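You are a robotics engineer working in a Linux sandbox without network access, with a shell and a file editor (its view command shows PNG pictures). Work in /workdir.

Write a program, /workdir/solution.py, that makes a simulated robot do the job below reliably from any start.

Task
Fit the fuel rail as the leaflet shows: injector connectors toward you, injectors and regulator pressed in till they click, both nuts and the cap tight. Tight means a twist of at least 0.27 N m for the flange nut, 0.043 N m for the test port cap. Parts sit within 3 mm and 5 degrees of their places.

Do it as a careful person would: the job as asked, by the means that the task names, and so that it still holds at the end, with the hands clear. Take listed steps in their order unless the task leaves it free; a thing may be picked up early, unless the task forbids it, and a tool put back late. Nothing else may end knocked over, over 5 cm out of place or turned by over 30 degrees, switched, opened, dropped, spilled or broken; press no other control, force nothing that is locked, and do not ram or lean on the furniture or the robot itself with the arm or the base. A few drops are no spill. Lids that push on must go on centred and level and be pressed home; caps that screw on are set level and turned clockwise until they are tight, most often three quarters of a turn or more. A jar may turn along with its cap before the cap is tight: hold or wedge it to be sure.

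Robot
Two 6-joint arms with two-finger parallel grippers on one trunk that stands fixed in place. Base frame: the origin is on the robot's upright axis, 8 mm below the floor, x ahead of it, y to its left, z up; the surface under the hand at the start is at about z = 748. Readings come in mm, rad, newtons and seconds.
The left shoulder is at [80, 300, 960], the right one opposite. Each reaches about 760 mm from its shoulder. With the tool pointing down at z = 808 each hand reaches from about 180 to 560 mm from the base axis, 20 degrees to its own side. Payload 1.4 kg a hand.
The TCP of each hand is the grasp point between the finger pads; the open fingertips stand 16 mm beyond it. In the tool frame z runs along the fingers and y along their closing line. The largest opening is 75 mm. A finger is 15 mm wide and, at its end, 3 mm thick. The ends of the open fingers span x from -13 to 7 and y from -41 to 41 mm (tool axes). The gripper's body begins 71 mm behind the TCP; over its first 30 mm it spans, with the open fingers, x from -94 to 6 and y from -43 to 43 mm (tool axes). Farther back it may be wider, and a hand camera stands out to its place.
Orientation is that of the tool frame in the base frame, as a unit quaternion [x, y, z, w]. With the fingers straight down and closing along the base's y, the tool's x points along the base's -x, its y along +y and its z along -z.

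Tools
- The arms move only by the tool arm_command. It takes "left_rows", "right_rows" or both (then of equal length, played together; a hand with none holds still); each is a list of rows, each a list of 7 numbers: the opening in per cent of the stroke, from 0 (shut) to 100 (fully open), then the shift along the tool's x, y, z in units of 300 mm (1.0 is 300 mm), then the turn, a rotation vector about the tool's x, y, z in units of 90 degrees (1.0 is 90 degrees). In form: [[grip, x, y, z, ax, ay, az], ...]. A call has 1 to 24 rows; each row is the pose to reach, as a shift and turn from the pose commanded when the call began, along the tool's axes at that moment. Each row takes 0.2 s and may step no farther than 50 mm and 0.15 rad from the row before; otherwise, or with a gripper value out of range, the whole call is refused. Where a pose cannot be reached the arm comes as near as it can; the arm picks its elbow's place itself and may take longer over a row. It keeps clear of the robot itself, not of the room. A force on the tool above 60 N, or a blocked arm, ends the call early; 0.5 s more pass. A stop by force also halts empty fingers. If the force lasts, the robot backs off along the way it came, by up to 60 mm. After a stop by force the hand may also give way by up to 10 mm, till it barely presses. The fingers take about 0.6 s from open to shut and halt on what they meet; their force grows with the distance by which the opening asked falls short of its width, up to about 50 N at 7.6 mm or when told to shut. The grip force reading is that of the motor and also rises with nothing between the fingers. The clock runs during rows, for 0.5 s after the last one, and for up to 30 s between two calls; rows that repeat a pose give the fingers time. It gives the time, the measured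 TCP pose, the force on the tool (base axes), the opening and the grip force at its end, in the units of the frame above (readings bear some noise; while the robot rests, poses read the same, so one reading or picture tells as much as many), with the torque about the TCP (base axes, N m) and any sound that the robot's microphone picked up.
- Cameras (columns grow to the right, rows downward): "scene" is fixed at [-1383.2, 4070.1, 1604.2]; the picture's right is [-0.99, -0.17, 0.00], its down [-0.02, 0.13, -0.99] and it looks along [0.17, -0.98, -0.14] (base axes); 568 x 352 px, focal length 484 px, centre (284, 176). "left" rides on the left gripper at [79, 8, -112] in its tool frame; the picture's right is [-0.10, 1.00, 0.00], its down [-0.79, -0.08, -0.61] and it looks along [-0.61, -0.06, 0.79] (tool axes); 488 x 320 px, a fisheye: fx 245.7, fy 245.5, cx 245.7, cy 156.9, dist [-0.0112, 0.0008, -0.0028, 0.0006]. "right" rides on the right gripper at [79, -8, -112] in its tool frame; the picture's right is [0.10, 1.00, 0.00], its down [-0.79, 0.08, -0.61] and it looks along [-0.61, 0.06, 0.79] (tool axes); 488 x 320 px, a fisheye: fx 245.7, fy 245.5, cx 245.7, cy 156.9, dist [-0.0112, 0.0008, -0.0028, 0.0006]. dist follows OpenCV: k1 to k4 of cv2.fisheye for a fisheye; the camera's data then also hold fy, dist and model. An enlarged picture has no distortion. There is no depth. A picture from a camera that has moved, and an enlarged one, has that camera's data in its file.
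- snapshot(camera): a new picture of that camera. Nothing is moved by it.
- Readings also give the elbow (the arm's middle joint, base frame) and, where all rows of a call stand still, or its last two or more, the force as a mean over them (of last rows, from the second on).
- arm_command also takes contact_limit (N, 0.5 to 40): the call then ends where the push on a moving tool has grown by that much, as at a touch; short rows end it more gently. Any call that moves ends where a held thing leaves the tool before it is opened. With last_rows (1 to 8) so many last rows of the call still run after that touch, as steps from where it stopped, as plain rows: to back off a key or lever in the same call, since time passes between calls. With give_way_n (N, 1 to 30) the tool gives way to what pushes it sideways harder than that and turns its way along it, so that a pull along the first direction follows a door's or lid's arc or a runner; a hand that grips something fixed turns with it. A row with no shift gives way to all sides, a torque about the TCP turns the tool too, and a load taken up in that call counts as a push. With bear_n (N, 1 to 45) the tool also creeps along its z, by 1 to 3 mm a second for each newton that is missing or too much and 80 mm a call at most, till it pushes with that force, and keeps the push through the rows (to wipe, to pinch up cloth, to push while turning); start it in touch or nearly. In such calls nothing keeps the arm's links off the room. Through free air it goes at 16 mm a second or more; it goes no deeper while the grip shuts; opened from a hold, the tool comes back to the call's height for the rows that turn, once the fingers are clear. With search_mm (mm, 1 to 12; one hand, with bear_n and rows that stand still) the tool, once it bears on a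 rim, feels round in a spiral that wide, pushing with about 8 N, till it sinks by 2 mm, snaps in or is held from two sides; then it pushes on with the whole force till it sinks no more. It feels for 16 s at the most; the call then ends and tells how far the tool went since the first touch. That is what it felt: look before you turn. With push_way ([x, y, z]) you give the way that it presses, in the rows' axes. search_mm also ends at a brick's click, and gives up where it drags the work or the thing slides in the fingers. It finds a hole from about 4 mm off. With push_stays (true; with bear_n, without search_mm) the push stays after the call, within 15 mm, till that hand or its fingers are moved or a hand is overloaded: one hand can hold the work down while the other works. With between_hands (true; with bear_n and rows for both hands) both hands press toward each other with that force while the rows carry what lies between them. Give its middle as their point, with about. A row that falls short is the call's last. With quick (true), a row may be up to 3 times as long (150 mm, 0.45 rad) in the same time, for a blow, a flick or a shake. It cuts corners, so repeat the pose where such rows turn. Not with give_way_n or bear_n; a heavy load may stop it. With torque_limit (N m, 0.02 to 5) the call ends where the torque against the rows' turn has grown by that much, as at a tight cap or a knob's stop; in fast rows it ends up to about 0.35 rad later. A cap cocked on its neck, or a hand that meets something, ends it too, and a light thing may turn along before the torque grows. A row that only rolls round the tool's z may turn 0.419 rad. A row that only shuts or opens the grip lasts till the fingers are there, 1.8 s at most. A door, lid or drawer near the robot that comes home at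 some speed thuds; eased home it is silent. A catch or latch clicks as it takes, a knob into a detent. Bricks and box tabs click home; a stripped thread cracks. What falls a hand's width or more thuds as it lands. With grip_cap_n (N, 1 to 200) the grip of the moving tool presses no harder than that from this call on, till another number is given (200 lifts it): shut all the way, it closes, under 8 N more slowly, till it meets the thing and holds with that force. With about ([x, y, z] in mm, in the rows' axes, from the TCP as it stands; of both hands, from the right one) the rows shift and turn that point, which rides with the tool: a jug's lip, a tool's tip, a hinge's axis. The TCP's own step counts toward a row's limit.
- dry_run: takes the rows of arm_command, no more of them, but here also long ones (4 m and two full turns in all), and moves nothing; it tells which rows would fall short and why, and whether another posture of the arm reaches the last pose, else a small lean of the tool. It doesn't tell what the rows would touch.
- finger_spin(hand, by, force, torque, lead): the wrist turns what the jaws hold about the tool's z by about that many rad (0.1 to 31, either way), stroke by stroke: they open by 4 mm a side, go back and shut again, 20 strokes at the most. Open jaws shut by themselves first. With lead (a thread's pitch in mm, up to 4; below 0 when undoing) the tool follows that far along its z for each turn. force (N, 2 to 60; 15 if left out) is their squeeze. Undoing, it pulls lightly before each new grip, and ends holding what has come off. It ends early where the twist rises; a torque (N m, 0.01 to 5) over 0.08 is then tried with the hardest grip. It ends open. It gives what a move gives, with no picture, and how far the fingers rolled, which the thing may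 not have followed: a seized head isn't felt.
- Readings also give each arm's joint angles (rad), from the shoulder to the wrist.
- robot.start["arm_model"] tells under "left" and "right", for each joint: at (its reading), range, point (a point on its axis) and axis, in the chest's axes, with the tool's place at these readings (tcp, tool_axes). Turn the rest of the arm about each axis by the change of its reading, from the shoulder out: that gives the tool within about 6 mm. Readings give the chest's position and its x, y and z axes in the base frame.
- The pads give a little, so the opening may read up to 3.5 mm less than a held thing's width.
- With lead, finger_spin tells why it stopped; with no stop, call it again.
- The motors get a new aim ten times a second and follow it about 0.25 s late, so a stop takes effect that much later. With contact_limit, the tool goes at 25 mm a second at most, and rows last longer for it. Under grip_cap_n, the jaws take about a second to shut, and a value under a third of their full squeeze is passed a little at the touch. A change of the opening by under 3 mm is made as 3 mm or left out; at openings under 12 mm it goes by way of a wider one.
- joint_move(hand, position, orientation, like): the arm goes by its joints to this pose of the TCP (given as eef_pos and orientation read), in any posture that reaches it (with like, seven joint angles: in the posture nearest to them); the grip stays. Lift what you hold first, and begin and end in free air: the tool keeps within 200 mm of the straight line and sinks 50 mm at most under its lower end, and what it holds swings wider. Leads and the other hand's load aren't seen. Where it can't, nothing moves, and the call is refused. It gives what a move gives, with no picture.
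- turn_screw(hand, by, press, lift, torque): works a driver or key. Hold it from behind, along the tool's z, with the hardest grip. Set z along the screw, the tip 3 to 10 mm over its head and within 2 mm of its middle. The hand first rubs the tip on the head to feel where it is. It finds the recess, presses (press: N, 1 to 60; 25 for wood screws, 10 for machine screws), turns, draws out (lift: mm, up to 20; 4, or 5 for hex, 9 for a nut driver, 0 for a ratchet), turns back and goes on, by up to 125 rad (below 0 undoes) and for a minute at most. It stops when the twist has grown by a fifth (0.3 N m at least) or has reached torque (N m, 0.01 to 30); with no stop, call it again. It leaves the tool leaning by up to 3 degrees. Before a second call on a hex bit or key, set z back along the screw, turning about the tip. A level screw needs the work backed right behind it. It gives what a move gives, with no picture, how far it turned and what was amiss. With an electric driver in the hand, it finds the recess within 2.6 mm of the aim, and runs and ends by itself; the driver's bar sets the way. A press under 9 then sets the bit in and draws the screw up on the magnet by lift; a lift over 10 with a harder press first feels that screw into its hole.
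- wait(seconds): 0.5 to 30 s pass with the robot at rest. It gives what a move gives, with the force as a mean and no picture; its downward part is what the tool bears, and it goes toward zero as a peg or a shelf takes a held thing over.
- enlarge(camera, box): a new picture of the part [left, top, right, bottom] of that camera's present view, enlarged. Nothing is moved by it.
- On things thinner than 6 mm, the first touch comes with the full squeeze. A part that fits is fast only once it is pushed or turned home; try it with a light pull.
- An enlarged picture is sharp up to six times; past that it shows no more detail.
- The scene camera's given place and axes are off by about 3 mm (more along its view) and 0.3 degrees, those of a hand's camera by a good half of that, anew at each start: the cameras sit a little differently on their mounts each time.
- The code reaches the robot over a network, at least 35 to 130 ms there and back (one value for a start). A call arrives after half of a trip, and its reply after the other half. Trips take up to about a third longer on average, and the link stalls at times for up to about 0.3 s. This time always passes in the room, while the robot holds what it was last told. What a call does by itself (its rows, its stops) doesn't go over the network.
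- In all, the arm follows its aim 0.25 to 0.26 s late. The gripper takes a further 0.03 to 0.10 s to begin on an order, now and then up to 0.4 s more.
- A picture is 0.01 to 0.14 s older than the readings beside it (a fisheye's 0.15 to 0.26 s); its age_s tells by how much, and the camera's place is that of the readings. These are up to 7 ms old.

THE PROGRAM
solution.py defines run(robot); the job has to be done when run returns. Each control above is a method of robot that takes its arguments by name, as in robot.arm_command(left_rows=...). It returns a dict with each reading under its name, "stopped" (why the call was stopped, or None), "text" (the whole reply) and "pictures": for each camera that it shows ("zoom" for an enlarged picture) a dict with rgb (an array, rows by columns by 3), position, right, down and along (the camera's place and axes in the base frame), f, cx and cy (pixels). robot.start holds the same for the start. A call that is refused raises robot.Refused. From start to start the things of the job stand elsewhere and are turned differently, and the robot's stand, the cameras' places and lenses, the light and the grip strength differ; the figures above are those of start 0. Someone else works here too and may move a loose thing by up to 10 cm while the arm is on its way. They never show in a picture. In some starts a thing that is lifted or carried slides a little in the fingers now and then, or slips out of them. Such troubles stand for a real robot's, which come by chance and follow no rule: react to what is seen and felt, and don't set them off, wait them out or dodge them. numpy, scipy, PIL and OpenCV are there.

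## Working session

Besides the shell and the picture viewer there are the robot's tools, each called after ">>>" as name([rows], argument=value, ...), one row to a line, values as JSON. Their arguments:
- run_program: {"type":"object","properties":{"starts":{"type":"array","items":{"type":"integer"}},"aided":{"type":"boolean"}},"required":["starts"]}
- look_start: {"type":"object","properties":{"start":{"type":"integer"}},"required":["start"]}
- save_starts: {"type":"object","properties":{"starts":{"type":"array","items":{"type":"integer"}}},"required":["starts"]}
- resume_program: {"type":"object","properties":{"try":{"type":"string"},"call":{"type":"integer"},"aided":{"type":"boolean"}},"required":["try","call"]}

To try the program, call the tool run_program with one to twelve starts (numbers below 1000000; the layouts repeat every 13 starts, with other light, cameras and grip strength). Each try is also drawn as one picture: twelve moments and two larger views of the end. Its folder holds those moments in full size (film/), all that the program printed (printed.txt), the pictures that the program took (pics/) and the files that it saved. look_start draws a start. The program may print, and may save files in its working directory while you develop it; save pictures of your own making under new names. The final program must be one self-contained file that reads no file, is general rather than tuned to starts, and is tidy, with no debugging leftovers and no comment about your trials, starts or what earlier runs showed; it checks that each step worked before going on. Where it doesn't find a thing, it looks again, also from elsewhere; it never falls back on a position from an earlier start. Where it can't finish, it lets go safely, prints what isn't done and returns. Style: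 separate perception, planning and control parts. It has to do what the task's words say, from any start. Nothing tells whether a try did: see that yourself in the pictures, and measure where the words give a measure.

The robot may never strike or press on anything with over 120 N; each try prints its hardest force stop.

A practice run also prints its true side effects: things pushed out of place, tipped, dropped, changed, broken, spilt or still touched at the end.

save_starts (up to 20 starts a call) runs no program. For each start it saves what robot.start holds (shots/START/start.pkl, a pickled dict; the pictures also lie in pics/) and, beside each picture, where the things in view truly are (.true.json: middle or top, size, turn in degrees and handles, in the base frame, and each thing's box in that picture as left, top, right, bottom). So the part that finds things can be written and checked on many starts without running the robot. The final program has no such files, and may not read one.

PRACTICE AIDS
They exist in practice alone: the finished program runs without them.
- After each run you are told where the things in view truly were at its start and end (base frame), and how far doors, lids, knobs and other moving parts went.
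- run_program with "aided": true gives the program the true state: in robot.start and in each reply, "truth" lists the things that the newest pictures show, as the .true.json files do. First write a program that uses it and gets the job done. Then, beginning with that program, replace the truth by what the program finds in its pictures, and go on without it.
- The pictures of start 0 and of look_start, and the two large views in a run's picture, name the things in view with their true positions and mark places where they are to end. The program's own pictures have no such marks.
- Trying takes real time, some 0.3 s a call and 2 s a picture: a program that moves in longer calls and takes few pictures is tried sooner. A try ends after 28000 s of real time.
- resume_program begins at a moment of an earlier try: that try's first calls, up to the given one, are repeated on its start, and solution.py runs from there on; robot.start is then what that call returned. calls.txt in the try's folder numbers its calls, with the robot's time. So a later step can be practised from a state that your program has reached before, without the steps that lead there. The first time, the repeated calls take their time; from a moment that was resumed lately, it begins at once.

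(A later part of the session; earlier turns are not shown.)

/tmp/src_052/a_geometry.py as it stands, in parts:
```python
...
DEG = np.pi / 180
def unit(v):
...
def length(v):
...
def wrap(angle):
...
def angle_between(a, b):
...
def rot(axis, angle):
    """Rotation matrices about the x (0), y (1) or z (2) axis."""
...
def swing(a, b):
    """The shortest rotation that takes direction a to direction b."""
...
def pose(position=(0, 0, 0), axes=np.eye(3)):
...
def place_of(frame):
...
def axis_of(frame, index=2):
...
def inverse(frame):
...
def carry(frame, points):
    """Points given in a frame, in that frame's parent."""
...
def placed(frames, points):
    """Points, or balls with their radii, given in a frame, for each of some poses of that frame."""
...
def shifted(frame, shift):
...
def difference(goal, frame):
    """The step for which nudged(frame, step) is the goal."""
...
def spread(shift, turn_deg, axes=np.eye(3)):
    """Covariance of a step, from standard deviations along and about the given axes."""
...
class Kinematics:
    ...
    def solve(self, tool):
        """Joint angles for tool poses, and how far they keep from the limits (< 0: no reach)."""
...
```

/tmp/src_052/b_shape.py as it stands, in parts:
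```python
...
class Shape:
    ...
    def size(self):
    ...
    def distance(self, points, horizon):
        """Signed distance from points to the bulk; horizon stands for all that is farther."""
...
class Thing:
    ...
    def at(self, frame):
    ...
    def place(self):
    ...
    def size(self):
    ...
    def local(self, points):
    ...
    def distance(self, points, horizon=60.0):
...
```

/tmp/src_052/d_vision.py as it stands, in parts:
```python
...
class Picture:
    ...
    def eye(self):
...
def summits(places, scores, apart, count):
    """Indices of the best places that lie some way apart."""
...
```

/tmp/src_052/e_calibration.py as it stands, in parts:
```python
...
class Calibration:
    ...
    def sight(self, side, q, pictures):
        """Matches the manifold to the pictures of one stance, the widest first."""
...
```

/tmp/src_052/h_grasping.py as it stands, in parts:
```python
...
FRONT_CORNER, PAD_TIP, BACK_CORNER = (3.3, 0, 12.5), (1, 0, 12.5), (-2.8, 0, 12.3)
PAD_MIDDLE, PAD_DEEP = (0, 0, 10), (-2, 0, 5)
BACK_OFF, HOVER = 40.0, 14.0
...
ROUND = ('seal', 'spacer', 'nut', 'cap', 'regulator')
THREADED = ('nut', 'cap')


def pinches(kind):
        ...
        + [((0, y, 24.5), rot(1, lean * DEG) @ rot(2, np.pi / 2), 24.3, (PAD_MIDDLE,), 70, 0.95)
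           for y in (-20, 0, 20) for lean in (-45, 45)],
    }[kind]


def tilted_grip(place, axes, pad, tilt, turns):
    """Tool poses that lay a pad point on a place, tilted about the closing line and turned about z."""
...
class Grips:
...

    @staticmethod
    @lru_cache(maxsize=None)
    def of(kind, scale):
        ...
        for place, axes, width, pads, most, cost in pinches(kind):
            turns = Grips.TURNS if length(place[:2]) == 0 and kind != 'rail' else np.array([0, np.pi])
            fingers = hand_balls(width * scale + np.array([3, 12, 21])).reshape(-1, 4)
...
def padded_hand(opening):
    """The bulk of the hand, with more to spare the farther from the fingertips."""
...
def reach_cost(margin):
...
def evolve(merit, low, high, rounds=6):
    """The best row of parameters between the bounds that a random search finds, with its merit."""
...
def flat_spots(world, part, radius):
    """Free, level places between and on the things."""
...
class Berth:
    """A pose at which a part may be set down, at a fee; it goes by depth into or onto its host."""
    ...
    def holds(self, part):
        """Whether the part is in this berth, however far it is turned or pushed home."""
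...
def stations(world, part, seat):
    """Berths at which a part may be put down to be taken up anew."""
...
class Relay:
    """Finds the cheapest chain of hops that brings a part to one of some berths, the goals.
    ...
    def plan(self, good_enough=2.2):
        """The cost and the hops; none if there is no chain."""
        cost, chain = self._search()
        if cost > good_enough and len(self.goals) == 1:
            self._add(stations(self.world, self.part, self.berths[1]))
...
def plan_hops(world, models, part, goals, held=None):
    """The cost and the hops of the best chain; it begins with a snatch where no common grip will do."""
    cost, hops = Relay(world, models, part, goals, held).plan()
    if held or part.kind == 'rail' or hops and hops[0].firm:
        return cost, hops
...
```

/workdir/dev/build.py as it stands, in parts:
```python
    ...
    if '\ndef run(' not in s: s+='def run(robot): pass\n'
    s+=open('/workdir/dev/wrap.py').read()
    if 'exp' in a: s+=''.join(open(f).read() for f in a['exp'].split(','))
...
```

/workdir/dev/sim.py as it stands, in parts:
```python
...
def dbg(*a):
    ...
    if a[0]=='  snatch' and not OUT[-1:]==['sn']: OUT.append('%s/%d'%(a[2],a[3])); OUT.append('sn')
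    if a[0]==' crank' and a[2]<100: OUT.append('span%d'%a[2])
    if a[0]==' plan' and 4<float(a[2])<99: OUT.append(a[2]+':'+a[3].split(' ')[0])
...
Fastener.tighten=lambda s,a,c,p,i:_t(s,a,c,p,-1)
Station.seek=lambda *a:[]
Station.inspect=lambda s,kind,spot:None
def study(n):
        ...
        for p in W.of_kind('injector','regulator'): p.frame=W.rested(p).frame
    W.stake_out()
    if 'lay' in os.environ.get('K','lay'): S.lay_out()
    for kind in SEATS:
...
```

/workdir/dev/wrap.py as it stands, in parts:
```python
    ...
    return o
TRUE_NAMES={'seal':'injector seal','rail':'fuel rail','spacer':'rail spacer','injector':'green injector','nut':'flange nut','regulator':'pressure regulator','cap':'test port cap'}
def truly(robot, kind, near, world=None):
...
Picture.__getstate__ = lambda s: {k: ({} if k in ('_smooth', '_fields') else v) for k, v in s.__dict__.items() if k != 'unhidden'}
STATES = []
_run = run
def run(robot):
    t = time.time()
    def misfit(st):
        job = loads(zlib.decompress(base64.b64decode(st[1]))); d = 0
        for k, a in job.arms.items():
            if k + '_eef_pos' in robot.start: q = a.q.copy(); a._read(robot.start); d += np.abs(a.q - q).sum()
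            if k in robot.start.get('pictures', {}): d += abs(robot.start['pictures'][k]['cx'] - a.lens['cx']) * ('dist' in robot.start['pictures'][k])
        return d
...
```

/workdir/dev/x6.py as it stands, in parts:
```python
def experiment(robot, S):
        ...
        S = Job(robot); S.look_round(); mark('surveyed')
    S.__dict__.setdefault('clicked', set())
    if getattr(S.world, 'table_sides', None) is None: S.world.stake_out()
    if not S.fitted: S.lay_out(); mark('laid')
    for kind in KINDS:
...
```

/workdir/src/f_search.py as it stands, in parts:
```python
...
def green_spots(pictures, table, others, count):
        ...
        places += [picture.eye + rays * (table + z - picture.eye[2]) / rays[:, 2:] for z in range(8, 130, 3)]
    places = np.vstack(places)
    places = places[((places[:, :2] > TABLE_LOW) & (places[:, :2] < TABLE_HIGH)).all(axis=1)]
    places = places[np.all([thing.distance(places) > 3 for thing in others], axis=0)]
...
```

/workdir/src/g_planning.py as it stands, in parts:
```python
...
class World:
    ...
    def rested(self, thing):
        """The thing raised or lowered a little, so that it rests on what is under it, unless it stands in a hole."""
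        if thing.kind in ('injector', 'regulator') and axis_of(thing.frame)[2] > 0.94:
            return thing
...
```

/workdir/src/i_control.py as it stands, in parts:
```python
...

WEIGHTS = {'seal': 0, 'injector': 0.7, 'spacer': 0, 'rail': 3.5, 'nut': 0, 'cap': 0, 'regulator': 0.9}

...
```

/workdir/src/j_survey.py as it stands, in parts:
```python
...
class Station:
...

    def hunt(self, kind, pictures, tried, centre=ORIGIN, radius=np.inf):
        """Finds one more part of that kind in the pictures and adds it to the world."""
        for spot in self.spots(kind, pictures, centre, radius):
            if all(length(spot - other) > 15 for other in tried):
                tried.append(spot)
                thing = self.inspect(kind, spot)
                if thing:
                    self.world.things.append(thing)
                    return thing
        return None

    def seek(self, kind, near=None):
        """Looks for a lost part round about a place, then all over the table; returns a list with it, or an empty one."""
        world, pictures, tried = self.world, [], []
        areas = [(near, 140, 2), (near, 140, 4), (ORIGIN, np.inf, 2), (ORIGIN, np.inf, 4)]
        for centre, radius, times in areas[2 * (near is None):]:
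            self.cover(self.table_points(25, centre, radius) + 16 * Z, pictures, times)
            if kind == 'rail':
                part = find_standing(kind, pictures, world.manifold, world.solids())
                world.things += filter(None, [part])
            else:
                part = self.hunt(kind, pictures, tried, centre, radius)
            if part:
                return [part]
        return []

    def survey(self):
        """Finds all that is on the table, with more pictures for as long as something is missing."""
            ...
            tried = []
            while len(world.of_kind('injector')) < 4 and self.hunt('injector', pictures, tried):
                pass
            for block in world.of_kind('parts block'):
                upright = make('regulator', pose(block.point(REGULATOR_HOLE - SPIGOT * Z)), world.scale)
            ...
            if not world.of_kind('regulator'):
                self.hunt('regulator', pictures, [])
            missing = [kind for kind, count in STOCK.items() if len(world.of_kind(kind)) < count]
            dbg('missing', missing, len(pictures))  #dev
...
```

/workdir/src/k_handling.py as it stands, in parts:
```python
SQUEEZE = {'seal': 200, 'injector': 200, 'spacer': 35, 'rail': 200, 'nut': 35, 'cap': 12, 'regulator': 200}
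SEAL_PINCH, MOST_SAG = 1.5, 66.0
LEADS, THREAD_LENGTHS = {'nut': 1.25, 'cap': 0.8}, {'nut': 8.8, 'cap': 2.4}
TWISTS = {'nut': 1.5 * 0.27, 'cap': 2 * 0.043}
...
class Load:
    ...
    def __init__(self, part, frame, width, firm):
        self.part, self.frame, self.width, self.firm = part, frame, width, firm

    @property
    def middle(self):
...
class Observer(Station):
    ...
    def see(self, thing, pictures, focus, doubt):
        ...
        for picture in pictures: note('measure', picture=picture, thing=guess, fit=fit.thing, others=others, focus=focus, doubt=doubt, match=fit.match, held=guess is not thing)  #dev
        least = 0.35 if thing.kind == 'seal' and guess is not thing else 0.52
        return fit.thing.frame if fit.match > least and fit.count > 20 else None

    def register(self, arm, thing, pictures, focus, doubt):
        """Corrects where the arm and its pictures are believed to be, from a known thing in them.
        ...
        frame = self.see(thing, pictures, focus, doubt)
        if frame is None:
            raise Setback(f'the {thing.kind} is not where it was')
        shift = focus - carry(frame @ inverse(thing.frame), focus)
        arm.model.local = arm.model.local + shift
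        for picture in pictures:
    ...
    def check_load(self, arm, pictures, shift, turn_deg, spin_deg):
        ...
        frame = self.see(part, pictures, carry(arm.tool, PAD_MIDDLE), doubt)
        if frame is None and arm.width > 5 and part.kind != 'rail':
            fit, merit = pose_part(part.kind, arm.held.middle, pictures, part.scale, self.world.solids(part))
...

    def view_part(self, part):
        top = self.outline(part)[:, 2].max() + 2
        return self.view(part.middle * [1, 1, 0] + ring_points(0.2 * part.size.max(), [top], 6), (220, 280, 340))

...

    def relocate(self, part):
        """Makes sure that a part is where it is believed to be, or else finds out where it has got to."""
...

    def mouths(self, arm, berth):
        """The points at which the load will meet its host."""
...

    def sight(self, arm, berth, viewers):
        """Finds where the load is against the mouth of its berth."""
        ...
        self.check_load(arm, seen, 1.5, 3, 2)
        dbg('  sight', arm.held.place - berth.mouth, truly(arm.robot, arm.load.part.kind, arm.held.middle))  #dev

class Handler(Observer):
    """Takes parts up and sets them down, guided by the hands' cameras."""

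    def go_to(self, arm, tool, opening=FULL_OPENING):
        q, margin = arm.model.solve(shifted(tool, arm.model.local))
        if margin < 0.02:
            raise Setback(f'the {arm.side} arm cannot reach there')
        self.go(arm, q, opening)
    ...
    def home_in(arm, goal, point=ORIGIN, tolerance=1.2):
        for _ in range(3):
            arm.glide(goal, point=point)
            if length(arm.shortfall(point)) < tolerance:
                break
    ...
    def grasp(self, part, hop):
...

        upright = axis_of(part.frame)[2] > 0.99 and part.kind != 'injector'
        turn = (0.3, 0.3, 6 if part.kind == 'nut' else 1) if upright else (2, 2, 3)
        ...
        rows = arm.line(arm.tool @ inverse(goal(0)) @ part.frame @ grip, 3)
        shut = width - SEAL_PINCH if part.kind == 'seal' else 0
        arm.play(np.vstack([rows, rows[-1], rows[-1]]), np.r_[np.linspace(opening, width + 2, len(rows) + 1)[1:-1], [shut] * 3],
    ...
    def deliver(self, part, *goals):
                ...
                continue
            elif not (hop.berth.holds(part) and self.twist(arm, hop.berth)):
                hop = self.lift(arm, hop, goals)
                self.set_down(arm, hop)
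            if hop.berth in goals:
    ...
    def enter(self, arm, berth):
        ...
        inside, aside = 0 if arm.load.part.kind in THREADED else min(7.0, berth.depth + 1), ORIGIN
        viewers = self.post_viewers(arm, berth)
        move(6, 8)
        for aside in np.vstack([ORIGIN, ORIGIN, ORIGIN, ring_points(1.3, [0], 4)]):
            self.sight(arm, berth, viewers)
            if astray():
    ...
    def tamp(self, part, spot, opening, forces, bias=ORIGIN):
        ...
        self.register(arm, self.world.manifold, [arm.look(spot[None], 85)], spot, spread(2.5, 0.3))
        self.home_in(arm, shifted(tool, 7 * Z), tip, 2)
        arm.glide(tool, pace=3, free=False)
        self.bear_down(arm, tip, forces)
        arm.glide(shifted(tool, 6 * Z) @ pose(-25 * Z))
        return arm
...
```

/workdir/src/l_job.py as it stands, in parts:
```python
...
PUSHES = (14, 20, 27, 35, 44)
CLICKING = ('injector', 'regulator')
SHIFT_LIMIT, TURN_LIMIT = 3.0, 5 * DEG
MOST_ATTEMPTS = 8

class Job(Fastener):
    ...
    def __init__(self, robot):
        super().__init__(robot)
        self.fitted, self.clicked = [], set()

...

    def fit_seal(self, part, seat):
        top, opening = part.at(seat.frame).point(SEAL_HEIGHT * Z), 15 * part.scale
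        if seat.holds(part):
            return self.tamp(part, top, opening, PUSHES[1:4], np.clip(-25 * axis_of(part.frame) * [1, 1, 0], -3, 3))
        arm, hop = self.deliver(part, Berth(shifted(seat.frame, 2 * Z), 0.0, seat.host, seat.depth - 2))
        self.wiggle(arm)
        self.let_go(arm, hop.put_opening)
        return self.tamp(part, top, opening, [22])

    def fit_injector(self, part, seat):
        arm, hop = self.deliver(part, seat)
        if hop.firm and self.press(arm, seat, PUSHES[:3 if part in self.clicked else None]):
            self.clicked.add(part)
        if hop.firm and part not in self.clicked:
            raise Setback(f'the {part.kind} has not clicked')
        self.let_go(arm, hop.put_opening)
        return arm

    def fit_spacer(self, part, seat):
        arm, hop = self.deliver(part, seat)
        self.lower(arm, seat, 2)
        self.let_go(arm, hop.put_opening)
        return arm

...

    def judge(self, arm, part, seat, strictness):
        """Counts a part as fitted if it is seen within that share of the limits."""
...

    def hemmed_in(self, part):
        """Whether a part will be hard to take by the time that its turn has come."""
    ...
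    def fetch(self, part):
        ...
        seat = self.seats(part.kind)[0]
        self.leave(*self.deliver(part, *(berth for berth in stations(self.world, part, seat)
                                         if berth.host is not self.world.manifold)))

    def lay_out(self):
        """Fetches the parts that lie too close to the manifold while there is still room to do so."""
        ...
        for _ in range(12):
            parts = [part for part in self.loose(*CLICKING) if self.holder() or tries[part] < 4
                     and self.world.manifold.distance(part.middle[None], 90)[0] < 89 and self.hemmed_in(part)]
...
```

```bash
cd /workdir && cat > /tmp/e.py <<'E'
exec(open('/workdir/dev/ed.py').read())
sub('g_planning',"if thing.kind in ('injector', 'regulator') and axis_of","if thing.kind in ('injector', 'regulator', 'driver') and axis_of")
sub('h_grasping',"""           for y in (-20, 0, 20) for lean in (-45, 45)],
""","""           for y in (-20, 0, 20) for lean in (-45, 45)],
        'driver': [(115 * Z, rot(2, flat * np.pi / 3), 26.8, (PAD_MIDDLE,), 25, 0) for flat in range(3)],
""")
sub('h_grasping',"and kind != 'rail' else np.array([0, np.pi])","and kind not in LONG else np.array([0, np.pi])")
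sub('h_grasping',"THREADED = ('nut', 'cap')\n","THREADED, LONG = ('nut', 'cap'), ('rail', 'driver')\n")
sub('h_grasping',"    if held or part.kind == 'rail' or hops","    if held or part.kind in LONG or hops")
sub('h_grasping',"if cost > good_enough and len(self.goals) == 1:","if cost > good_enough and len(self.goals) == 1 and self.part.kind != 'driver':")
open('/workdir/src/h_grasping.py','a').write('''

def pointing(azimuth, tilt, roll):
    """The axes of a tool that is tilted from straight down toward an azimuth."""
    return rot(2, azimuth) @ rot(1, np.pi - tilt) @ rot(2, roll)


def unloading_stance(world, model, part, frame, opening):
    """A tool pose that has a part, held at that frame, as low as can be over a free spot; None if there is none."""
    spots, held = flat_spots(world, part, 34), part.at(frame)
    balls = np.vstack([padded_hand(opening), held.balls()])

    def stances(rows):
        tools = pose(axes=pointing(*rows.T[1:])) @ pose(-held.middle)
        heights = 2 - (placed(tools, balls) @ [0, 0, 1, -1]).min(axis=-1)
        return shifted(tools, spots[rows[:, 0].astype(int)] + np.outer(heights, Z)), heights

    def merits(rows):
        tools, heights = stances(rows)
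        q, margins = model.solve(np.stack([tools, shifted(tools, HOVER * Z), tools @ pose(-BACK_OFF * Z)]))
        fair = margins.min(axis=0) > JOINT_MARGIN
        fair[fair] = world.clearance(arm_balls(model, q[:, fair], balls), world.without(part), 3).min(axis=0) > 1
        return 1000 * fair - heights

    row, merit = evolve(merits, (0, -2, 0, -2), (len(spots) - 0.01, 2, 1.4, 2)) if len(spots) else (None, 0)
    return stances(row[None])[0][0] if merit > 0 else None


def way_out(world, models, part):
    """The shortest straight shift after which a hand can take a part; None if it needs none or has none."""
    others, middle = copy(world), world.ground(part.middle[None])[0] + 3 * Z
    others.things = world.without(part)[1:]

    def taking_cost(shift):
        return Relay(others, models, part.at(shifted(part.frame, shift)), []).taking_cost()

    shifts = np.arange(0, 321, 10)[:, None, None] * ring_points(1, [0], 36)
    gaps = np.min([thing.distance(middle + shifts.reshape(-1, 3)) for thing in others.solids()], axis=0).reshape(-1, 36)
    free = (np.minimum.accumulate(gaps) > np.clip(gaps[0] - 3, 1, 16)) & (gaps > 28) & ((middle + shifts)[..., 0] > 300)
    shifts = shifts[free]
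    if part.kind in LONG or taking_cost(ORIGIN) < 2.5:
        return None
    return next((shift for shift in shifts[summits(shifts, 400 - length(shifts), 28, 50)] if taking_cost(shift) < 2), None)


class Shove:
    """The best straight push by the nose of the held driver that takes a part some way along a shift."""

    def __init__(self, world, model, driver, frame, part, shift):
        """frame is the driver's pose in the tool frame."""
        self.world, self.model, self.driver, self.frame, self.part, self.shift = world, model, driver, frame, part, shift
        self.centre = np.average(part.balls()[:, :3], axis=0, weights=part.balls()[:, 3] ** 3)
        self.floor, self.travel = world.ground(self.centre[None])[0], np.clip(length(shift) + 15, 30, 65)
        heights = np.arange(DRIVER_NOSE / 2, 110, 8)
        radii = np.interp(heights, (12, 24, 55, 63), (DRIVER_NOSE, 11, 11, 21))
        self.stick = placed(frame, driver.scale * (np.outer(heights, [0, 0, 1, 0]) + np.outer(radii, [0, 0, 0, 1])))
        row, self.merit = evolve(self._merits, (-1.7, 0, -2.1, -0.9, -12, 20, 3.5), (1.7, 1.4, 2.1, 0.9, 12, 65, 11), 9)
        self.stops = self._tools(row[None])[:, 0] @ frame
        self.outcome = self.travel * unit(place_of(self.stops[3] - self.stops[1]))

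    def _tools(self, rows):
        """Tool poses above the start, at the start, halfway, at the end and above it."""
        swerve, aside, back, height = rows.T[3:, :, None]
        way = rot(2, swerve[:, 0]) @ unit(self.shift)
        start = self.floor + aside * np.cross(Z, way) - back * way + (height + self.stick[0, 3]) * Z
        run = (self.travel + 7) * way
        noses = np.stack([start + 36 * Z, start, start + run / 2, start + run, start + run - 8 * way + 36 * Z])
        return shifted(pose(axes=pointing(*rows.T[:3])) @ pose(-self.stick[0, :3]), noses)

    def _merits(self, rows):
        tools = self._tools(rows)
        q, margins = self.model.solve(tools)
        merits = margins.min(axis=0) - 1000
        fair = np.flatnonzero(margins.min(axis=0) > JOINT_MARGIN)[:900]
        if len(fair):
            swerve, aside, back, height = rows[fair].T[3:]
            balls = arm_balls(self.model, q[:, fair], np.vstack([padded_hand(27) + [0, 0, 0, 4], self.stick]))
            room = self.world.clearance(balls, self.world.without(self.part, self.driver), 4).min(axis=0)
            gap = self.world.clearance(placed(tools[:2, fair], self.stick) + [0, 0, 9, 0], [
                self.part.at(shifted(self.part.frame, 9 * Z))], 7).min(axis=0)
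            merits[fair] = (room + 0.5 * gap + 8 * np.minimum([room - 1, gap - 3], 0).sum(axis=0) - 3 * swerve ** 2
                            - 0.2 * np.abs(aside) - 0.04 * back - 0.25 * height - reach_cost(margins[:, fair].min(axis=0)))
        return merits
''')
# ---- handling
sub('k_handling',"'cap': 12, 'regulator': 200}","'cap': 12, 'regulator': 200,\n           'driver': 200}")
sub('i_control',"'regulator': 0.9}","'regulator': 0.9, 'driver': 0.9}")
sub('k_handling',"        self.part, self.frame, self.width, self.firm = part, frame, width, firm\n","        self.part, self.frame, self.width, self.firm = part, frame, width, firm\n        self.setbacks = 0\n")
sub('k_handling',"""        least = 0.35 if thing.kind == 'seal' and guess is not thing else 0.52
        return fit.thing.frame if fit.match > least and fit.count > 20 else None
""","""        least = 0.35 if thing.kind == 'seal' and guess is not thing else 0.52
        return fit.thing.frame if likeness(fit, pictures, others) > least and fit.count > 20 else None
""")
sub('k_handling',"""    def register(self, arm, thing, pictures, focus, doubt):""","""    def register(self, arm, thing, pictures, focus, doubt, most=np.inf):""")
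sub('k_handling',"""        if frame is None:
            raise Setback(f'the {thing.kind} is not where it was')
        shift = focus - carry(frame @ inverse(thing.frame), focus)
""","""        shift = None if frame is None else focus - carry(frame @ inverse(thing.frame), focus)
        if shift is None or length(shift) > most:
            raise Setback(f'the {thing.kind} is not where it was')
""")
sub('k_handling',"""        if frame is None and arm.width > 5 and part.kind != 'rail':""","""        if frame is None and arm.width > 5 and part.kind not in LONG:""")
sub('k_handling',"""        if frame is None:
            raise Setback(f'the {part.kind} is not in the hand as it was taken')
        arm.load.frame = inverse(arm.tool) @ frame
""","""        if frame is None and part.kind != 'seal':
            raise Setback(f'the {part.kind} is not in the hand as it was taken')
        if frame is None or part.at(frame).distance(carry(arm.tool, [FRONT_CORNER, BACK_CORNER, PAD_DEEP])).min() > 3.5:
            raise LostGrip(f'the {part.kind} is no longer between the fingers')
        arm.load.frame = inverse(arm.tool) @ frame

    def range_load(self, arm, pictures):
        \"\"\"Corrects the arm along its own line of sight by where its load shows in pictures from aside.\"\"\"
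        held = arm.held
        doubt = spread((0.4, 0.4, 3), 0.4, swing(Z, unit(held.middle - place_of(arm.camera))))
        fit = measure(held, pictures, held.middle, doubt, self.world.solids(arm.load.part) + [arm.hand], restarts=6)
        dbg('   ranged m %.2f n %d' % (fit.match, fit.count), fit.thing.middle - held.middle)  #dev
        if fit.match > 0.5 and fit.count > 20:
            arm.model.local = arm.model.local + fit.thing.middle - held.middle
""")
between('k_handling',"    def relocate(self, part):","    def mouths(",'''    def find_anew(self, part, *spots):
        """Looks for a part at the spots, then round about; it is struck off if it isn't found."""
        self.world.things.remove(part)
        found = next(filter(None, (self.inspect(part.kind, spot) for spot in spots)), None) or self.seek(part.kind, part.middle)
        if found:
            part.frame = found.frame
            self.world.things.append(part)

    def relocate(self, part):
        """Makes sure that a part is where it is believed to be, or else finds out where it has got to."""
        try:
            arm = self.view_part(part)
            part.frame = self.register(arm, part, [arm.look(self.outline(part), 20)], part.middle, spread(4, 4))
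            self.anchor(arm, part, part.middle)
        except Setback:
            self.find_anew(part, *[part.middle] * (part.kind not in LONG))

''')
between('k_handling',"    def sight(self, arm, berth, viewers):","        dbg('  sight'",'''    def sight(self, arm, berth, viewers, spin_deg=2):
        """Finds where the load is against the mouth of its berth."""
        mouths, seen = self.mouths(arm, berth), []
        scenes = [np.vstack([self.outline(arm.held), berth.mouth + ring_points(20, [-20, 0], 6)])]
        scenes += [mouth + ring_points(30, [-45, 5], 6) for mouth in mouths if len(mouths) > 1]
        for viewer in viewers:
            pictures = [viewer.look(scene, 4) for scene in scenes[:1 if viewer is arm else None]]
            with suppress(Setback):
                self.register(viewer, berth.host, pictures, berth.mouth, spread(0.6, 0.2), 3.5)
                seen += pictures
        if not seen:
            raise Setback(f'the place of the {arm.load.part.kind} is not to be seen')
        squeezed = arm.load.part.kind == 'seal' and len(seen) == 2
        self.check_load(arm, seen[:1] if squeezed else seen, 1.5, 3, spin_deg)
        if squeezed:
            self.range_load(arm, seen[1:])
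''')
sub('k_handling',"upright = axis_of(part.frame)[2] > 0.99 and part.kind != 'injector'","upright = axis_of(part.frame)[2] > 0.99 and part.kind not in ('injector', 'driver')")
sub('k_handling',"""        for _ in range(3):
            self.check_load(arm, [arm.look(self.outline(arm.held))], 1.5, 3, 6)
""","""        viewers = self.post_viewers(arm, berth)
        for _ in range(4):
            self.sight(arm, berth, viewers, 6)
""")
sub('k_handling','''    """Takes parts up and sets them down, guided by the hands' cameras."""
''','''    """Takes parts up and sets them down, guided by the hands' cameras."""

    def __init__(self, robot):
        super().__init__(robot)
        self.clicked = set()
''')
sub('k_handling',"""            elif not (hop.berth.holds(part) and self.twist(arm, hop.berth)):
                hop = self.lift(arm, hop, goals)
""","""            elif part in self.clicked or not (part.kind in CLICKING and hop.berth.holds(part) and self.twist(arm, hop.berth)):
                hop = self.lift(arm, hop, goals)
                self.clicked.discard(part)
""")
sub('k_handling',"SEAL_PINCH, MOST_SAG = 1.5, 66.0\n","CLICKING = ('injector', 'regulator')\nSEAL_PINCH, MOST_SAG = 1.8, 66.0\n")
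sub('k_handling',"""        self.home_in(arm, shifted(tool, 7 * Z), tip, 2)
""","""        self.home_in(arm, shifted(tool, 7 * Z), tip, 2)
        with suppress(Setback):
            self.register(arm, self.world.manifold, [arm.look(spot[None], margin) for margin in (30, 85)], spot, spread(1, 0.25), 4)
""")
sub('k_handling',"""    @staticmethod
    def retreat(arm):""","""    def put_aside(self, arm):
        \"\"\"Lays the load on a free spot, however it sits in the hand.\"\"\"
        opening = arm.load.width + 12
        tool = unloading_stance(self.world, arm.model, arm.load.part, arm.load.frame, opening)
        if tool is None:
            raise Setback(f'there is no place to lay the {arm.load.part.kind} down')
        self.go_to(arm, shifted(tool, HOVER * Z))
        arm.glide(tool, pace=3, free=False)
        self.let_go(arm, opening)

    def shove(self, driver, berth, part, shift):
        \"\"\"Takes the driver from its berth, unless it is in hand, and gives a part one push with it.\"\"\"
        arm = self.holder()
        if not arm:
            hop = self.plan(driver, [berth])
            if not (arm := self.grasp(driver, hop)):
                return
            arm.glide(shifted(arm.tool, (berth.depth + HOVER) * Z), pace=5)
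        self.check_load(arm, [arm.look(self.outline(arm.held))], 1.5, 2, 0)
        push = Shove(self.world, arm.model, driver, arm.load.frame, part, shift)
        dbg(' shove', self.world.manifold.local(part.middle), shift, '%.1f' % push.merit, push.outcome, truly(arm.robot, 'driver', arm.held.middle))  #dev
        if push.merit < -3:
            raise Setback(f'the {part.kind} cannot be pushed')
        self.go_to(arm, self.aim(arm, push.stops[0]))
        with suppress(Setback):
            self.register(arm, self.world.manifold, [arm.look(push.floor[None], 130)], push.floor, spread(2.5, 0.3), 9)
        for stop in push.stops[[1, 3, 4]]:
            arm.glide(self.aim(arm, stop), pace=6, point=place_of(arm.load.frame))
            dbg('  nose', self.world.manifold.local(arm.held.place), arm.shortfall(place_of(arm.load.frame)), arm.force)  #dev
        part.frame = shifted(part.frame, 0.8 * push.outcome)
        self.find_anew(part)
        if part in self.world.things:
            self.relocate(part)

    @staticmethod
    def retreat(arm):""")
# ---- survey: seek returns the part without adding it
between('j_survey',"    def hunt(self","    def survey(self):",'''    def hunt(self, kind, pictures, tried, centre=ORIGIN, radius=np.inf):
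        """One more part of that kind that shows in the pictures, or None."""
        for spot in self.spots(kind, pictures, centre, radius):
            if all(length(spot - other) > 15 for other in tried):
                tried.append(spot)
                if thing := self.inspect(kind, spot):
                    return thing
        return None

    def seek(self, kind, near=None):
        """Looks for a lost part round about a place, then all over the table; None if it isn't found."""
        world, pictures, tried = self.world, [], []
        areas = [(near, 50, 2), (near, 140, 2), (near, 140, 4), (ORIGIN, np.inf, 2), (ORIGIN, np.inf, 4)]
        for centre, radius, times in areas[3 * (near is None):]:
            self.cover(self.table_points(25, centre, radius) + 16 * Z, pictures, times)
            if kind == 'rail':
                part = find_standing(kind, pictures, world.manifold, world.solids())
            else:
                part = pictures and self.hunt(kind, pictures, tried, centre, radius)
            if part:
                return part
        return None

''')
sub('j_survey',"""            while len(world.of_kind('injector')) < 4 and self.hunt('injector', pictures, tried):
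                pass
""","""            while len(world.of_kind('injector')) < 4 and (thing := self.hunt('injector', pictures, tried)):
                world.things.append(thing)
""")
sub('j_survey',"                self.hunt('regulator', pictures, [])\n","                world.things += filter(None, [self.hunt('regulator', pictures, [])])\n")
sub('f_search',"    places = np.vstack(places)\n    places = places[((places","    places = np.vstack(places + [np.zeros((0, 3))])\n    places = places[((places")
# ---- job
sub('l_job',"CLICKING = ('injector', 'regulator')\n","")
sub('l_job',"MOST_ATTEMPTS = 8","MOST_ATTEMPTS, MOST_SHOVES = 10, 12")
sub('l_job',"self.fitted, self.clicked = [], set()","self.fitted = []")
between('l_job',"    def fit_seal(","    def fit_spacer(",'''    def fit_seal(self, part, seat):
        forces = PUSHES[1:4]
        if not seat.holds(part) or axis_of(part.frame)[2] < np.cos(16 * DEG):
            arm, hop = self.deliver(part, Berth(shifted(seat.frame, 2 * Z), 0.0, seat.host, seat.depth - 2))
            self.wiggle(arm)
            self.let_go(arm, hop.put_opening)
            self.review(arm, part, seat.host, spread(1, 4))
            dbg('  released', part.place - place_of(seat.frame), axis_of(part.frame)[:2] / DEG, truly(arm.robot, 'seal', part.middle))  #dev
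            if length((part.place - seat.mouth)[:2]) > 3 or axis_of(part.frame)[2] < np.cos(16 * DEG):
                return arm
            forces = [22]
        top = np.r_[(part.place + seat.mouth)[:2] / 2, place_of(seat.frame)[2] + SEAL_HEIGHT * part.scale]
        return self.tamp(part, top, 15 * part.scale, forces, np.clip(-25 * axis_of(part.frame) * [1, 1, 0], -3, 3))

    def fit_injector(self, part, seat):
        arm, hop = self.deliver(part, seat)
        if hop.firm and not self.press(arm, seat, PUSHES):
            raise Setback(f'the {part.kind} has not clicked')
        self.clicked.update([part] * hop.firm)
        self.let_go(arm, hop.put_opening)
        return arm

''')
between('l_job',"    def judge(","    def hemmed_in(",'''    def misfit(self, arm, part, seat):
        """How far the arm sees a part off its seat, as shares of the limits on shift and turn."""
        part.frame = seat.frame
        self.review(arm, part, seat.host, spread(1, {'rail': (0.4, 1, 0.2), 'nut': (1, 1, 30)}.get(part.kind, 4)))
        miss = difference(part.frame, seat.frame)
        turn = angle_between(axis_of(part.frame), Z) if part.kind in ROUND else length(miss[3:])
        shift = length(miss[:3]) + (part.kind == 'rail') * PITCH * abs(axis_of(part.frame, 1)[2])
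        dbg('RESULT', '%.1f mm %.1f deg' % (shift, turn / DEG), truly(arm.robot, part.kind, part.at(seat.frame).middle, self.world))  #dev
        return np.array([shift / SHIFT_LIMIT, turn / TURN_LIMIT])

    def judge(self, arm, part, seat, strictness):
        """Counts a part as fitted if it is seen within that share of the limits; in doubt, it looks from elsewhere."""
        allowed, shares = np.array([1, max(strictness, 0.75 * (part in self.clicked))]), []
        with suppress(Setback):
            shares.append(self.misfit(arm, part, seat))
        if not shares or part in self.clicked and (shares[0] > allowed).any():
            arm = self.view_part(part, [arm.camera])
            self.register_host(arm, seat)
            shares.append(self.misfit(arm, part, seat))
        if (np.mean(shares, axis=0) < allowed).all() and (part in self.clicked or part.kind not in CLICKING):
            part.frame = seat.frame
            self.fitted.append(part)

    def fit(self, part, seat, strictness):
        step = {'seal': self.fit_seal, 'injector': self.fit_injector, 'spacer': self.fit_spacer, 'rail': self.fit_rail,
                'nut': self.screw_on, 'cap': self.screw_on, 'regulator': self.fit_injector}[part.kind]
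        self.judge(step(part, seat), part, seat, strictness)

    def free_hand(self, arm):
        """Opens a hand that holds nothing any more and takes it clear."""
        if arm.load:
            part = arm.load.part
            fall = self.world.ground(arm.held.middle[None])[0] - arm.held.middle + part.size.min() / 2 * Z
            part.frame, arm.load = shifted(arm.held.frame, fall * (fall[2] < -part.size.max() / 2)), None
        elif self.router(arm, arm.width).gaps(arm.q) > 10:
            return
        arm.relax()
        arm.play([arm.intended] * 3, min(arm.width + 12, FULL_OPENING), free=False)
        self.retreat(arm)

    def recover(self, part, setback):
        """Lifts a part that is still held; else frees the hands, looks for the part and gets it within reach."""
        arm = self.holder()
        if arm and arm.width > arm.load.width - 6 and not isinstance(setback, LostGrip):
            arm.load.setbacks += 1
            with suppress(Setback):
                arm.glide(shifted(arm.tool, 22 * Z))
            if part.kind in LONG or arm.load.setbacks < 3 and not isinstance(setback, NoGrip):
                return
            self.put_aside(arm)
        for arm in self.arms.values():
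            self.free_hand(arm)
        self.relocate(part)
        if isinstance(setback, NoGrip) and part.kind not in LONG:
            self.rake(part)

    def attempt(self, part, step, *arguments):
        try:
            step(part, *arguments)
        except Setback as setback:
            dbg('SETBACK', setback)  #dev
            with suppress(Setback):
                self.recover(part, setback)

    def bring(self, part, *berths):
        self.leave(*self.deliver(part, *berths))

    def rake(self, part):
        """Pushes a part that no hand can take out into the open with the nut driver, and puts that back."""
        world = self.world
        for stand, driver in zip(world.of_kind('stand'), world.of_kind('driver')):
            berth = Berth(load_of(stand)[0].frame, 0.0, stand, DRIVER_DEPTH * stand.scale)
            for _ in range(MOST_SHOVES):
                shift = way_out(world, self.calibration.models, part) if {part, driver} <= set(world.things) else None
                if shift is None:
                    break
                self.attempt(driver, self.shove, berth, part, shift)
            for _ in range(5):
                if self.holder() or driver in world.things and not berth.holds(driver):
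                    self.attempt(driver, self.bring, berth)

    def loose(self, *kinds):
        """The part of these kinds that a hand still holds, or else those that aren't fitted."""
        arm = self.holder()
        if arm and arm.load.part.kind in kinds:
            return [arm.load.part]
        if arm:
            self.put_aside(arm)
        return [part for part in self.world.of_kind(*kinds) if part not in self.fitted]

    def fit_all(self, kind):
        """Fills the seats of one kind; False if several attempts in a row fail."""
        failures = Counter()
        while self.free_seats(kind) and sum(failures.values()) < MOST_ATTEMPTS:
            if not self.loose(kind):
                self.world.things += filter(None, [self.seek(kind)])
            seats, parts = self.free_seats(kind), self.loose(kind)
            if not parts:
                return False
            part, seat = min(((part, seat) for part in parts for seat in seats), key=lambda pair: (
                not pair[1].holds(pair[0]), failures[pair[0]] // 2, seats.index(pair[1]), -pair[0].place[0]))
            self.attempt(part, self.fit, seat, 0.55 if failures[part] < 3 else 1.0)
            failures = Counter() if part in self.fitted else failures + Counter([part])
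        return not self.free_seats(kind)

''')
between('l_job',"        self.leave(*self.deliver(part, *(berth","    def lay_out","""        self.bring(part, *(berth for berth in stations(self.world, part, seat) if berth.host is not self.world.manifold))

""")
sub('l_job',"self.holder() or tries[part] < 4","self.holder() or tries[part] < 5")
sub('dev/wrap.py',"'cap':'test port cap'}","'cap':'test port cap','driver':'nut driver'}")
E
python3 /tmp/e.py && grep -n "def shifted" -A6 src/a_geometry.py && grep -n "def placed" -A8 src/a_geometry.py; grep -h "left the tool" runs/05*/dbg.txt | cut -c1-200 | head -8
```

```text
132:def shifted(frame, shift):
133-    return pose(place_of(frame) + shift, axes_of(frame))
134-
135-
136-def nudged(frame, step):
137-    """The frame moved by step[:3] and turned about its own origin by step[3:]."""
138-    return pose(place_of(frame) + step[..., :3], rotation(step[..., 3:]) @ axes_of(frame))
125:def placed(frames, points):
126-    """Points, or balls with their radii, given in a frame, for each of some poses of that frame."""
127-    centres = points[..., :3] @ transposed(axes_of(frames)) + place_of(frames)[..., None, :]
128-    radii = np.broadcast_to(points[..., 3:], centres.shape[:-1] + (points.shape[-1] - 3,))
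129-    return np.concatenate([centres, radii], axis=-1)
130-
131-
132-def shifted(frame, shift):
133-    return pose(place_of(frame) + shift, axes_of(frame))
[875] TEXT stopped in row 3 (right hand): the held thing left the tool; the commanded pose is now the measured one ['stopped in row 3 (right hand): the held thing left the tool; the commanded pose is 
[875] SETBACK the right arm was stopped: stopped in row 3 (right hand): the held thing left the tool; the commanded pose is now the measured one
[1077] TEXT stopped in row 18 (left hand): the held thing left the tool; the commanded pose is now the measured one ['stopped in row 18 (left hand): the held thing left the tool; the commanded pose is
[315] TEXT stopped in row 9 (right hand): the held thing left the tool; the commanded pose is now the measured one ['stopped in row 9 (right hand): the held thing left the tool; the commanded pose is 
[315] SETBACK the right arm was stopped: stopped in row 9 (right hand): the held thing left the tool; the commanded pose is now the measured one
[647] TEXT stopped in row 9 (right hand): the held thing left the tool; the commanded pose is now the measured one ['stopped in row 9 (right hand): the held thing left the tool; the commanded pose is 
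[878] TEXT stopped in row 16 (right hand): the held thing left the tool; the commanded pose is now the measured one ['stopped in row 16 (right hand): the held thing left the tool; the commanded pose i
[681] TEXT stopped in row 1 (left hand): the held thing left the tool; the commanded pose is now the measured one ['stopped in row 1 (left hand): the held thing left the tool; the commanded pose is no
```

```bash
cd /workdir && cat > /tmp/e.py <<'E'
exec(open('/workdir/dev/ed.py').read())
sub('k_handling',"SEAL_PINCH, MOST_SAG = 1.8","SEAL_PINCH, MOST_SAG = 1.5")
sub('k_handling',"        self.clicked = set()\n","        self.clicked, self.slips = set(), Counter()\n")
sub('k_handling',"shut = width - SEAL_PINCH if","shut = width - SEAL_PINCH - 0.6 * min(self.slips[part], 4) if")
sub('k_handling',"""    def view_part(self, part):""","""    def view_part(self, part, earlier=()):""")
sub('k_handling',"[top], 6), (220, 280, 340))","[top], 6), (220, 280, 340), earlier)")
sub('l_job',"""        arm = self.holder()
        if arm and arm.width > arm.load.width - 6 and not isinstance(setback, LostGrip):
""","""        arm, lost = self.holder(), isinstance(setback, LostGrip)
        self.slips[part] += lost
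        if arm and arm.width > arm.load.width - 6 and not (lost and part.kind == 'seal'):
""")
sub('dev/wrap.py',"STATES = []\n","""STATES = []
def upgrade(S):
    S.__class__ = Job; W = S.world
    for k, v in dict(clicked=set(), slips=Counter(), fitted=[]).items(): S.__dict__.setdefault(k, v)
    if not W.of_kind('stand'):
        for d in W.of_kind('driver'):
            W.things.remove(d); t = make('stand', d.frame @ pose(axes=rot(2, np.pi / 2)), d.scale); W.things += [t, *load_of(t)]
    W.stake_out()
""")
sub('dev/x6.py',"""    S.__dict__.setdefault('clicked', set())
    if getattr(S.world, 'table_sides', None) is None: S.world.stake_out()
""","    else: upgrade(S)\n")
sub('dev/sim.py',"    W.stake_out()\n","    upgrade(S)\n")
sub('dev/sim.py',"Station.seek=lambda *a:[]","Station.seek=lambda *a:None\nObserver.find_anew=lambda s,p,*a:s.view_part(p)\ndef likeness(*a): return 1")
sub('dev/sim.py',"    if a[0]==' crank'","    if a[0]==' shove': OUT.append('sh%s>%s:%s'%(a[1][:2].astype(int),a[2][:2].astype(int),a[3]))\n    if a[0]==' crank'")
E
python3 /tmp/e.py; time K=lay python3 dev/sim.py 0 4 5 8 2>&1 | cut -c1-900
```

```text
Still running in the background as job /tmp/bash_jobs.1000/7f3a7d05afd7 (pid 8130).
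```

```bash
cd /workdir && kill -- -$(cat /tmp/bash_jobs.1000/7f3a7d05afd7/pid); cat > /tmp/a.py <<'E'
exec(open('/workdir/dev/vt.py').read())
for n in sys.argv[1:]:
    S=loads(open(f'/workdir/dev/w{n}.pkl','rb').read()); upgrade(S); W=S.world; M=W.manifold
    D=W.of_kind('driver')[0]; st=W.of_kind('stand')[0]; b=Berth(D.frame,0.,st,DRIVER_DEPTH*D.scale)
    t=time.time(); c,h=plan_hops(W,S.calibration.models,D,[b]); print('L',n,'driver',round(c,2),desc(D,h),h and difference(h[0].take_grip,h[0].put_grip).any(),h and angle_between(axis_of(h[0].take_grip),-Z)/DEG,M.local(W.of_kind('leaflet')[0].place),flush=True)
    for p in W.of_kind('injector','regulator'):
        p.frame=W.rested(p).frame
        t=time.time(); w=way_out(W,S.calibration.models,p); t1=time.time()
        if w is not None:
            s=Shove(W,S.calibration.models[h[0].side],D,inverse(h[0].take_grip),p,w)
            print('  ',p.kind,M.local(p.middle),w,'%.1fs'%(t1-t),'merit %.1f'%s.merit,s.outcome,'%.1fs'%(time.time()-t1),flush=True)
        elif t1-t>3: print('   none',M.local(p.middle),t1-t)
E
timeout 500 python3 /tmp/a.py 0 4 & timeout 500 python3 /tmp/a.py 5 8; wait
```

```text
L 0 driver inf  [] [] [216.36 -26.03   0.01]
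L 5 driver 1.05 R(15/0>15/0) False 15.000000000000018 [269.7   99.62   0.68]
   injector [151.22  65.01  10.63] [  0. 160.   0.] 0.5s merit 0.4 [-24.49  60.21   0.  ] 3.2s
   regulator [  40.81 -254.66   19.81] [6.43 7.66 0.  ] 0.3s merit 3.7 [29.44  5.76  0.  ] 2.5s
L 8 driver inf  [] [] [300.93 119.32  -3.23]Traceback (most recent call last):
  File "/tmp/a.py", line 10, in <module>
    s=Shove(W,S.calibration.models[h[0].side],D,inverse(h[0].take_grip),p,w)
                                   ~^^^
IndexError: list index out of range
Traceback (most recent call last):
  File "/tmp/a.py", line 10, in <module>
    s=Shove(W,S.calibration.models[h[0].side],D,inverse(h[0].take_grip),p,w)
                                   ~^^^
IndexError: list index out of range
```

```bash
cd /workdir && sed -i "s/26.8, (PAD_MIDDLE,), 25, 0)/26.8, (PAD_MIDDLE,), 50, 0)/" src/h_grasping.py && (timeout 500 python3 /tmp/a.py 0 4 1 2 3 6 & timeout 500 python3 /tmp/a.py 8 7 9 10 11 12; wait) 2>&1 | tail -40; ls dev/w*.pkl
```

```text
L 8 driver 1.3 R(39/0>39/0) False 40.00000000000001 [300.93 119.32  -3.23]
L 0 driver 1.23 R(34/0>34/0) False 35.00000000000001 [216.36 -26.03   0.01]
   injector [143.26  -8.13  14.84] [50.  0.  0.] 0.8s merit 3.1 [56.78 31.64  0.  ] 12.7s
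L 7 driver 1.12 R(24/0>24/0) False 25.000000000000004 [264.27 -99.85  -3.34]
   injector [184.83  75.05  10.53] [ 26.05 147.72   0.  ] 0.7s merit 4.4 [-11.23  64.02   0.  ] 13.6s
L 4 driver 1.05 R(15/0>15/0) False 14.999999999999995 [245.89   5.33  -2.52]
   injector [158.37 196.34  10.93] [10.26 28.19  0.  ] 1.1s merit -0.2 [42.31 15.34  0.  ] 11.0s
   injector [140.54   4.37  15.7 ] [ 54.72 150.35   0.  ] 1.8s merit -19.6 [-29.09  58.12   0.  ] 10.3s
   regulator [ 171.4  -133.1    21.19] [ -0. -60.   0.] 0.6s merit 5.1 [  6.89 -64.63   0.  ] 8.2s
L 9 driver 1.0 R(0/0>0/0) False 0.0 [241.31 -50.21  -1.41]
   injector [155.16 135.15  13.09] [10.26 28.19  0.  ] 0.2s merit 2.5 [-7.5  44.37  0.  ] 8.0s
L 1 driver 1.17 R(30/0>30/0) False 29.99999999999999 [204.96 -81.96  -0.75]
L 10 driver 1.12 R(25/0>25/0) False 24.99999999999999 [239.64  98.17  -0.29]
L 2 driver 1.0 R(0/0>0/0) False 0.0 [244.28 -96.38  -1.74]
Traceback (most recent call last):
  File "/tmp/a.py", line 5, in <module>
    t=time.time(); c,h=plan_hops(W,S.calibration.models,D,[b]); print('L',n,'driver',round(c,2),desc(D,h),h and difference(h[0].take_grip,h[0].put_grip).any(),h and angle_between(axis_of(h[0].take_grip),-Z)/DEG,M.local(W.of_kind('leaflet')[0].place),flush=True)
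                       ~~~~~~~~~^^^^^^^^^^^^^^^^^^^^^^^^^^^^^^
  File "/workdir/src/h_grasping.py", line 385, in plan_hops
    cost, hops = Relay(world, models, part, goals, held).plan()
                 ~~~~~^^^^^^^^^^^^^^^^^^^^^^^^^^^^^^^^^^
  File "/workdir/src/h_grasping.py", line 295, in __init__
    self._add([Berth(part.frame, depth=10), *goals])
    ~~~~~~~~~^^^^^^^^^^^^^^^^^^^^^^^^^^^^^^^^^^^^^^^
  File "/workdir/src/h_grasping.py", line 313, in _add
    self.costs[side] = np.vstack([costs] + [self._guess(side, berth.frame).min(axis=1) for berth in berths])
                                            ~~~~~~~~~~~^^^^^^^^^^^^^^^^^^^
  File "/workdir/src/h_grasping.py", line 306, in _guess
    costs[fair] = (reach_cost(self.models[side].solve(tools[fair])[1]) + 0.3 * tilt ** 2
                              ~~~~~~~~~~~~~~~~~~~~~~~^^^^^^^^^^^^^
  File "/workdir/src/e_calibration.py", line 30, in solve
    q, margin = self.kinematics.solve(shifted(tool @ inverse(self.flange), -self.shift - self.local))
                                                                                         ^^^^^^^^^^
AttributeError: 'ArmModel' object has no attribute 'local'
L 3 driver 1.07 R(20/0>20/0) False 19.999999999999993 [208.45 -92.03  -3.36]
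   injector [ 86.89 182.01  16.71] [17.1  46.98  0.  ] 0.7s merit 3.3 [55.55 33.75  0.  ] 3.0s
L 6 driver 1.0 R(0/0>0/0) False 0.0 [228.13 -50.53  -1.78]
   regulator [ 153.34 -114.87   19.85] [ 10.42 -59.09   0.  ] 0.4s merit 5.0 [  3.51 -64.91   0.  ] 3.0s
dev/w0.pkl
dev/w1.pkl
dev/w10.pkl
dev/w11.pkl
dev/w12.pkl
dev/w2.pkl
dev/w3.pkl
dev/w4.pkl
dev/w5.pkl
dev/w6.pkl
dev/w7.pkl
dev/w8.pkl
dev/w9.pkl
dev/world0.pkl
dev/world1.pkl
dev/world10.pkl
dev/world11.pkl
dev/world12.pkl
dev/world2.pkl
dev/world3.pkl
dev/world4.pkl
dev/world5.pkl
dev/world6.pkl
dev/world7.pkl
dev/world8.pkl
dev/world9.pkl
```

```bash
cd /workdir && rm dev/world*.pkl; sed -i "s/^    W.stake_out()$/    for a in S.arms.values(): a.model.__dict__.setdefault('local', ORIGIN)\n    W.stake_out()/" dev/wrap.py; cat > /tmp/b.py <<'E'
exec(open('/workdir/dev/vt.py').read())
S=loads(open(f'/workdir/dev/w4.pkl','rb').read()); upgrade(S); W=S.world; M=W.manifold
D=W.of_kind('driver')[0]; st=W.of_kind('stand')[0]; b=Berth(D.frame,0.,st,DRIVER_DEPTH*D.scale)
c,h=plan_hops(W,S.calibration.models,D,[b])
for p in W.of_kind('injector','regulator'): p.frame=W.rested(p).frame; print(p.kind,M.local(p.middle),p.middle,M.local(p.place),axis_of(p.frame),-axis_of(p.frame,0))
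p=min(W.of_kind('injector'),key=lambda p:length(M.local(p.middle)-[140,4,15]))
_e=evolve
def evolve(*a):
    r=_e(*a); print(r); return r
for w in ([54,150,0],[50,-150,0],[50,0,0]):
  for tilt in (0,15,30):
    g=tilted_grip(D.scale*115*Z,np.eye(3),PAD_MIDDLE,tilt*DEG,0.)
    s=Shove(W,S.calibration.models['right'],D,inverse(g),p,np.array(w,float))
print(M.local(s.floor),M.local(s.centre))
E
python3 /tmp/b.py
```

```text
injector [140.54   4.37  15.7 ] [658.7  -12.58 764.94] [143.07 -35.68  11.12] [0.11 0.99 0.  ] [-0.85  0.09  0.51]
injector [-210.72  232.03   10.64] [306.04 210.42 759.89] [-224.74  194.16   11.25] [ 0.53  0.85 -0.  ] [-0.85  0.53 -0.06]
injector [-27.22 419.89  10.61] [486.84 399.72 759.86] [ -7.04 454.87  11.22] [-0.66 -0.75 -0.  ] [ 0.75 -0.66 -0.07]
injector [155.16 135.15  13.09] [671.81 117.94 762.33] [167.75 172.97   6.61] [-0.49 -0.85  0.21] [ 0.83 -0.53 -0.2 ]
regulator [  58.93 -188.94   25.8 ] [ 579.52 -206.18  775.  ] [  37.65 -169.84   25.95] [ 0.75 -0.66 -0.01] [0.05 0.05 1.  ]
(array([  0.52,   0.52,  -1.77,   0.82, -10.32,  54.41,   8.98]), np.float64(-21.54782800054627))
(array([ 1.05,  0.99,  0.82,  0.36, -0.  , 60.79,  6.51]), np.float64(2.8800267862088536))
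(array([ 0.79,  0.99,  1.02,  0.31, -0.  , 59.04,  4.28]), np.float64(3.781459200445349))
(array([ 0.33,  0.67,  0.98, -0.31,  8.7 , 64.22, 10.24]), np.float64(-65.40228865294792))
(array([ 0.7 ,  0.81,  0.28, -0.31,  6.4 , 53.54,  7.17]), np.float64(1.469437436344676))
(array([ 0.54,  0.88,  0.34, -0.22,  0.01, 51.86,  6.57]), np.float64(3.634428080028677))
(array([ 0.63,  0.49, -1.84,  0.16,  1.87, 54.33, 10.78]), np.float64(-68.20604978132721))
(array([ 0.61,  0.75,  0.09,  0.05,  2.82, 54.36, 11.  ]), np.float64(-64.93371040959238))
(array([ 0.55,  0.8 ,  0.28, -0.11, -9.16, 57.51, 10.06]), np.float64(-31.67690400996788))
[144.7    7.25   0.  ] [144.7    7.25  13.46]
```

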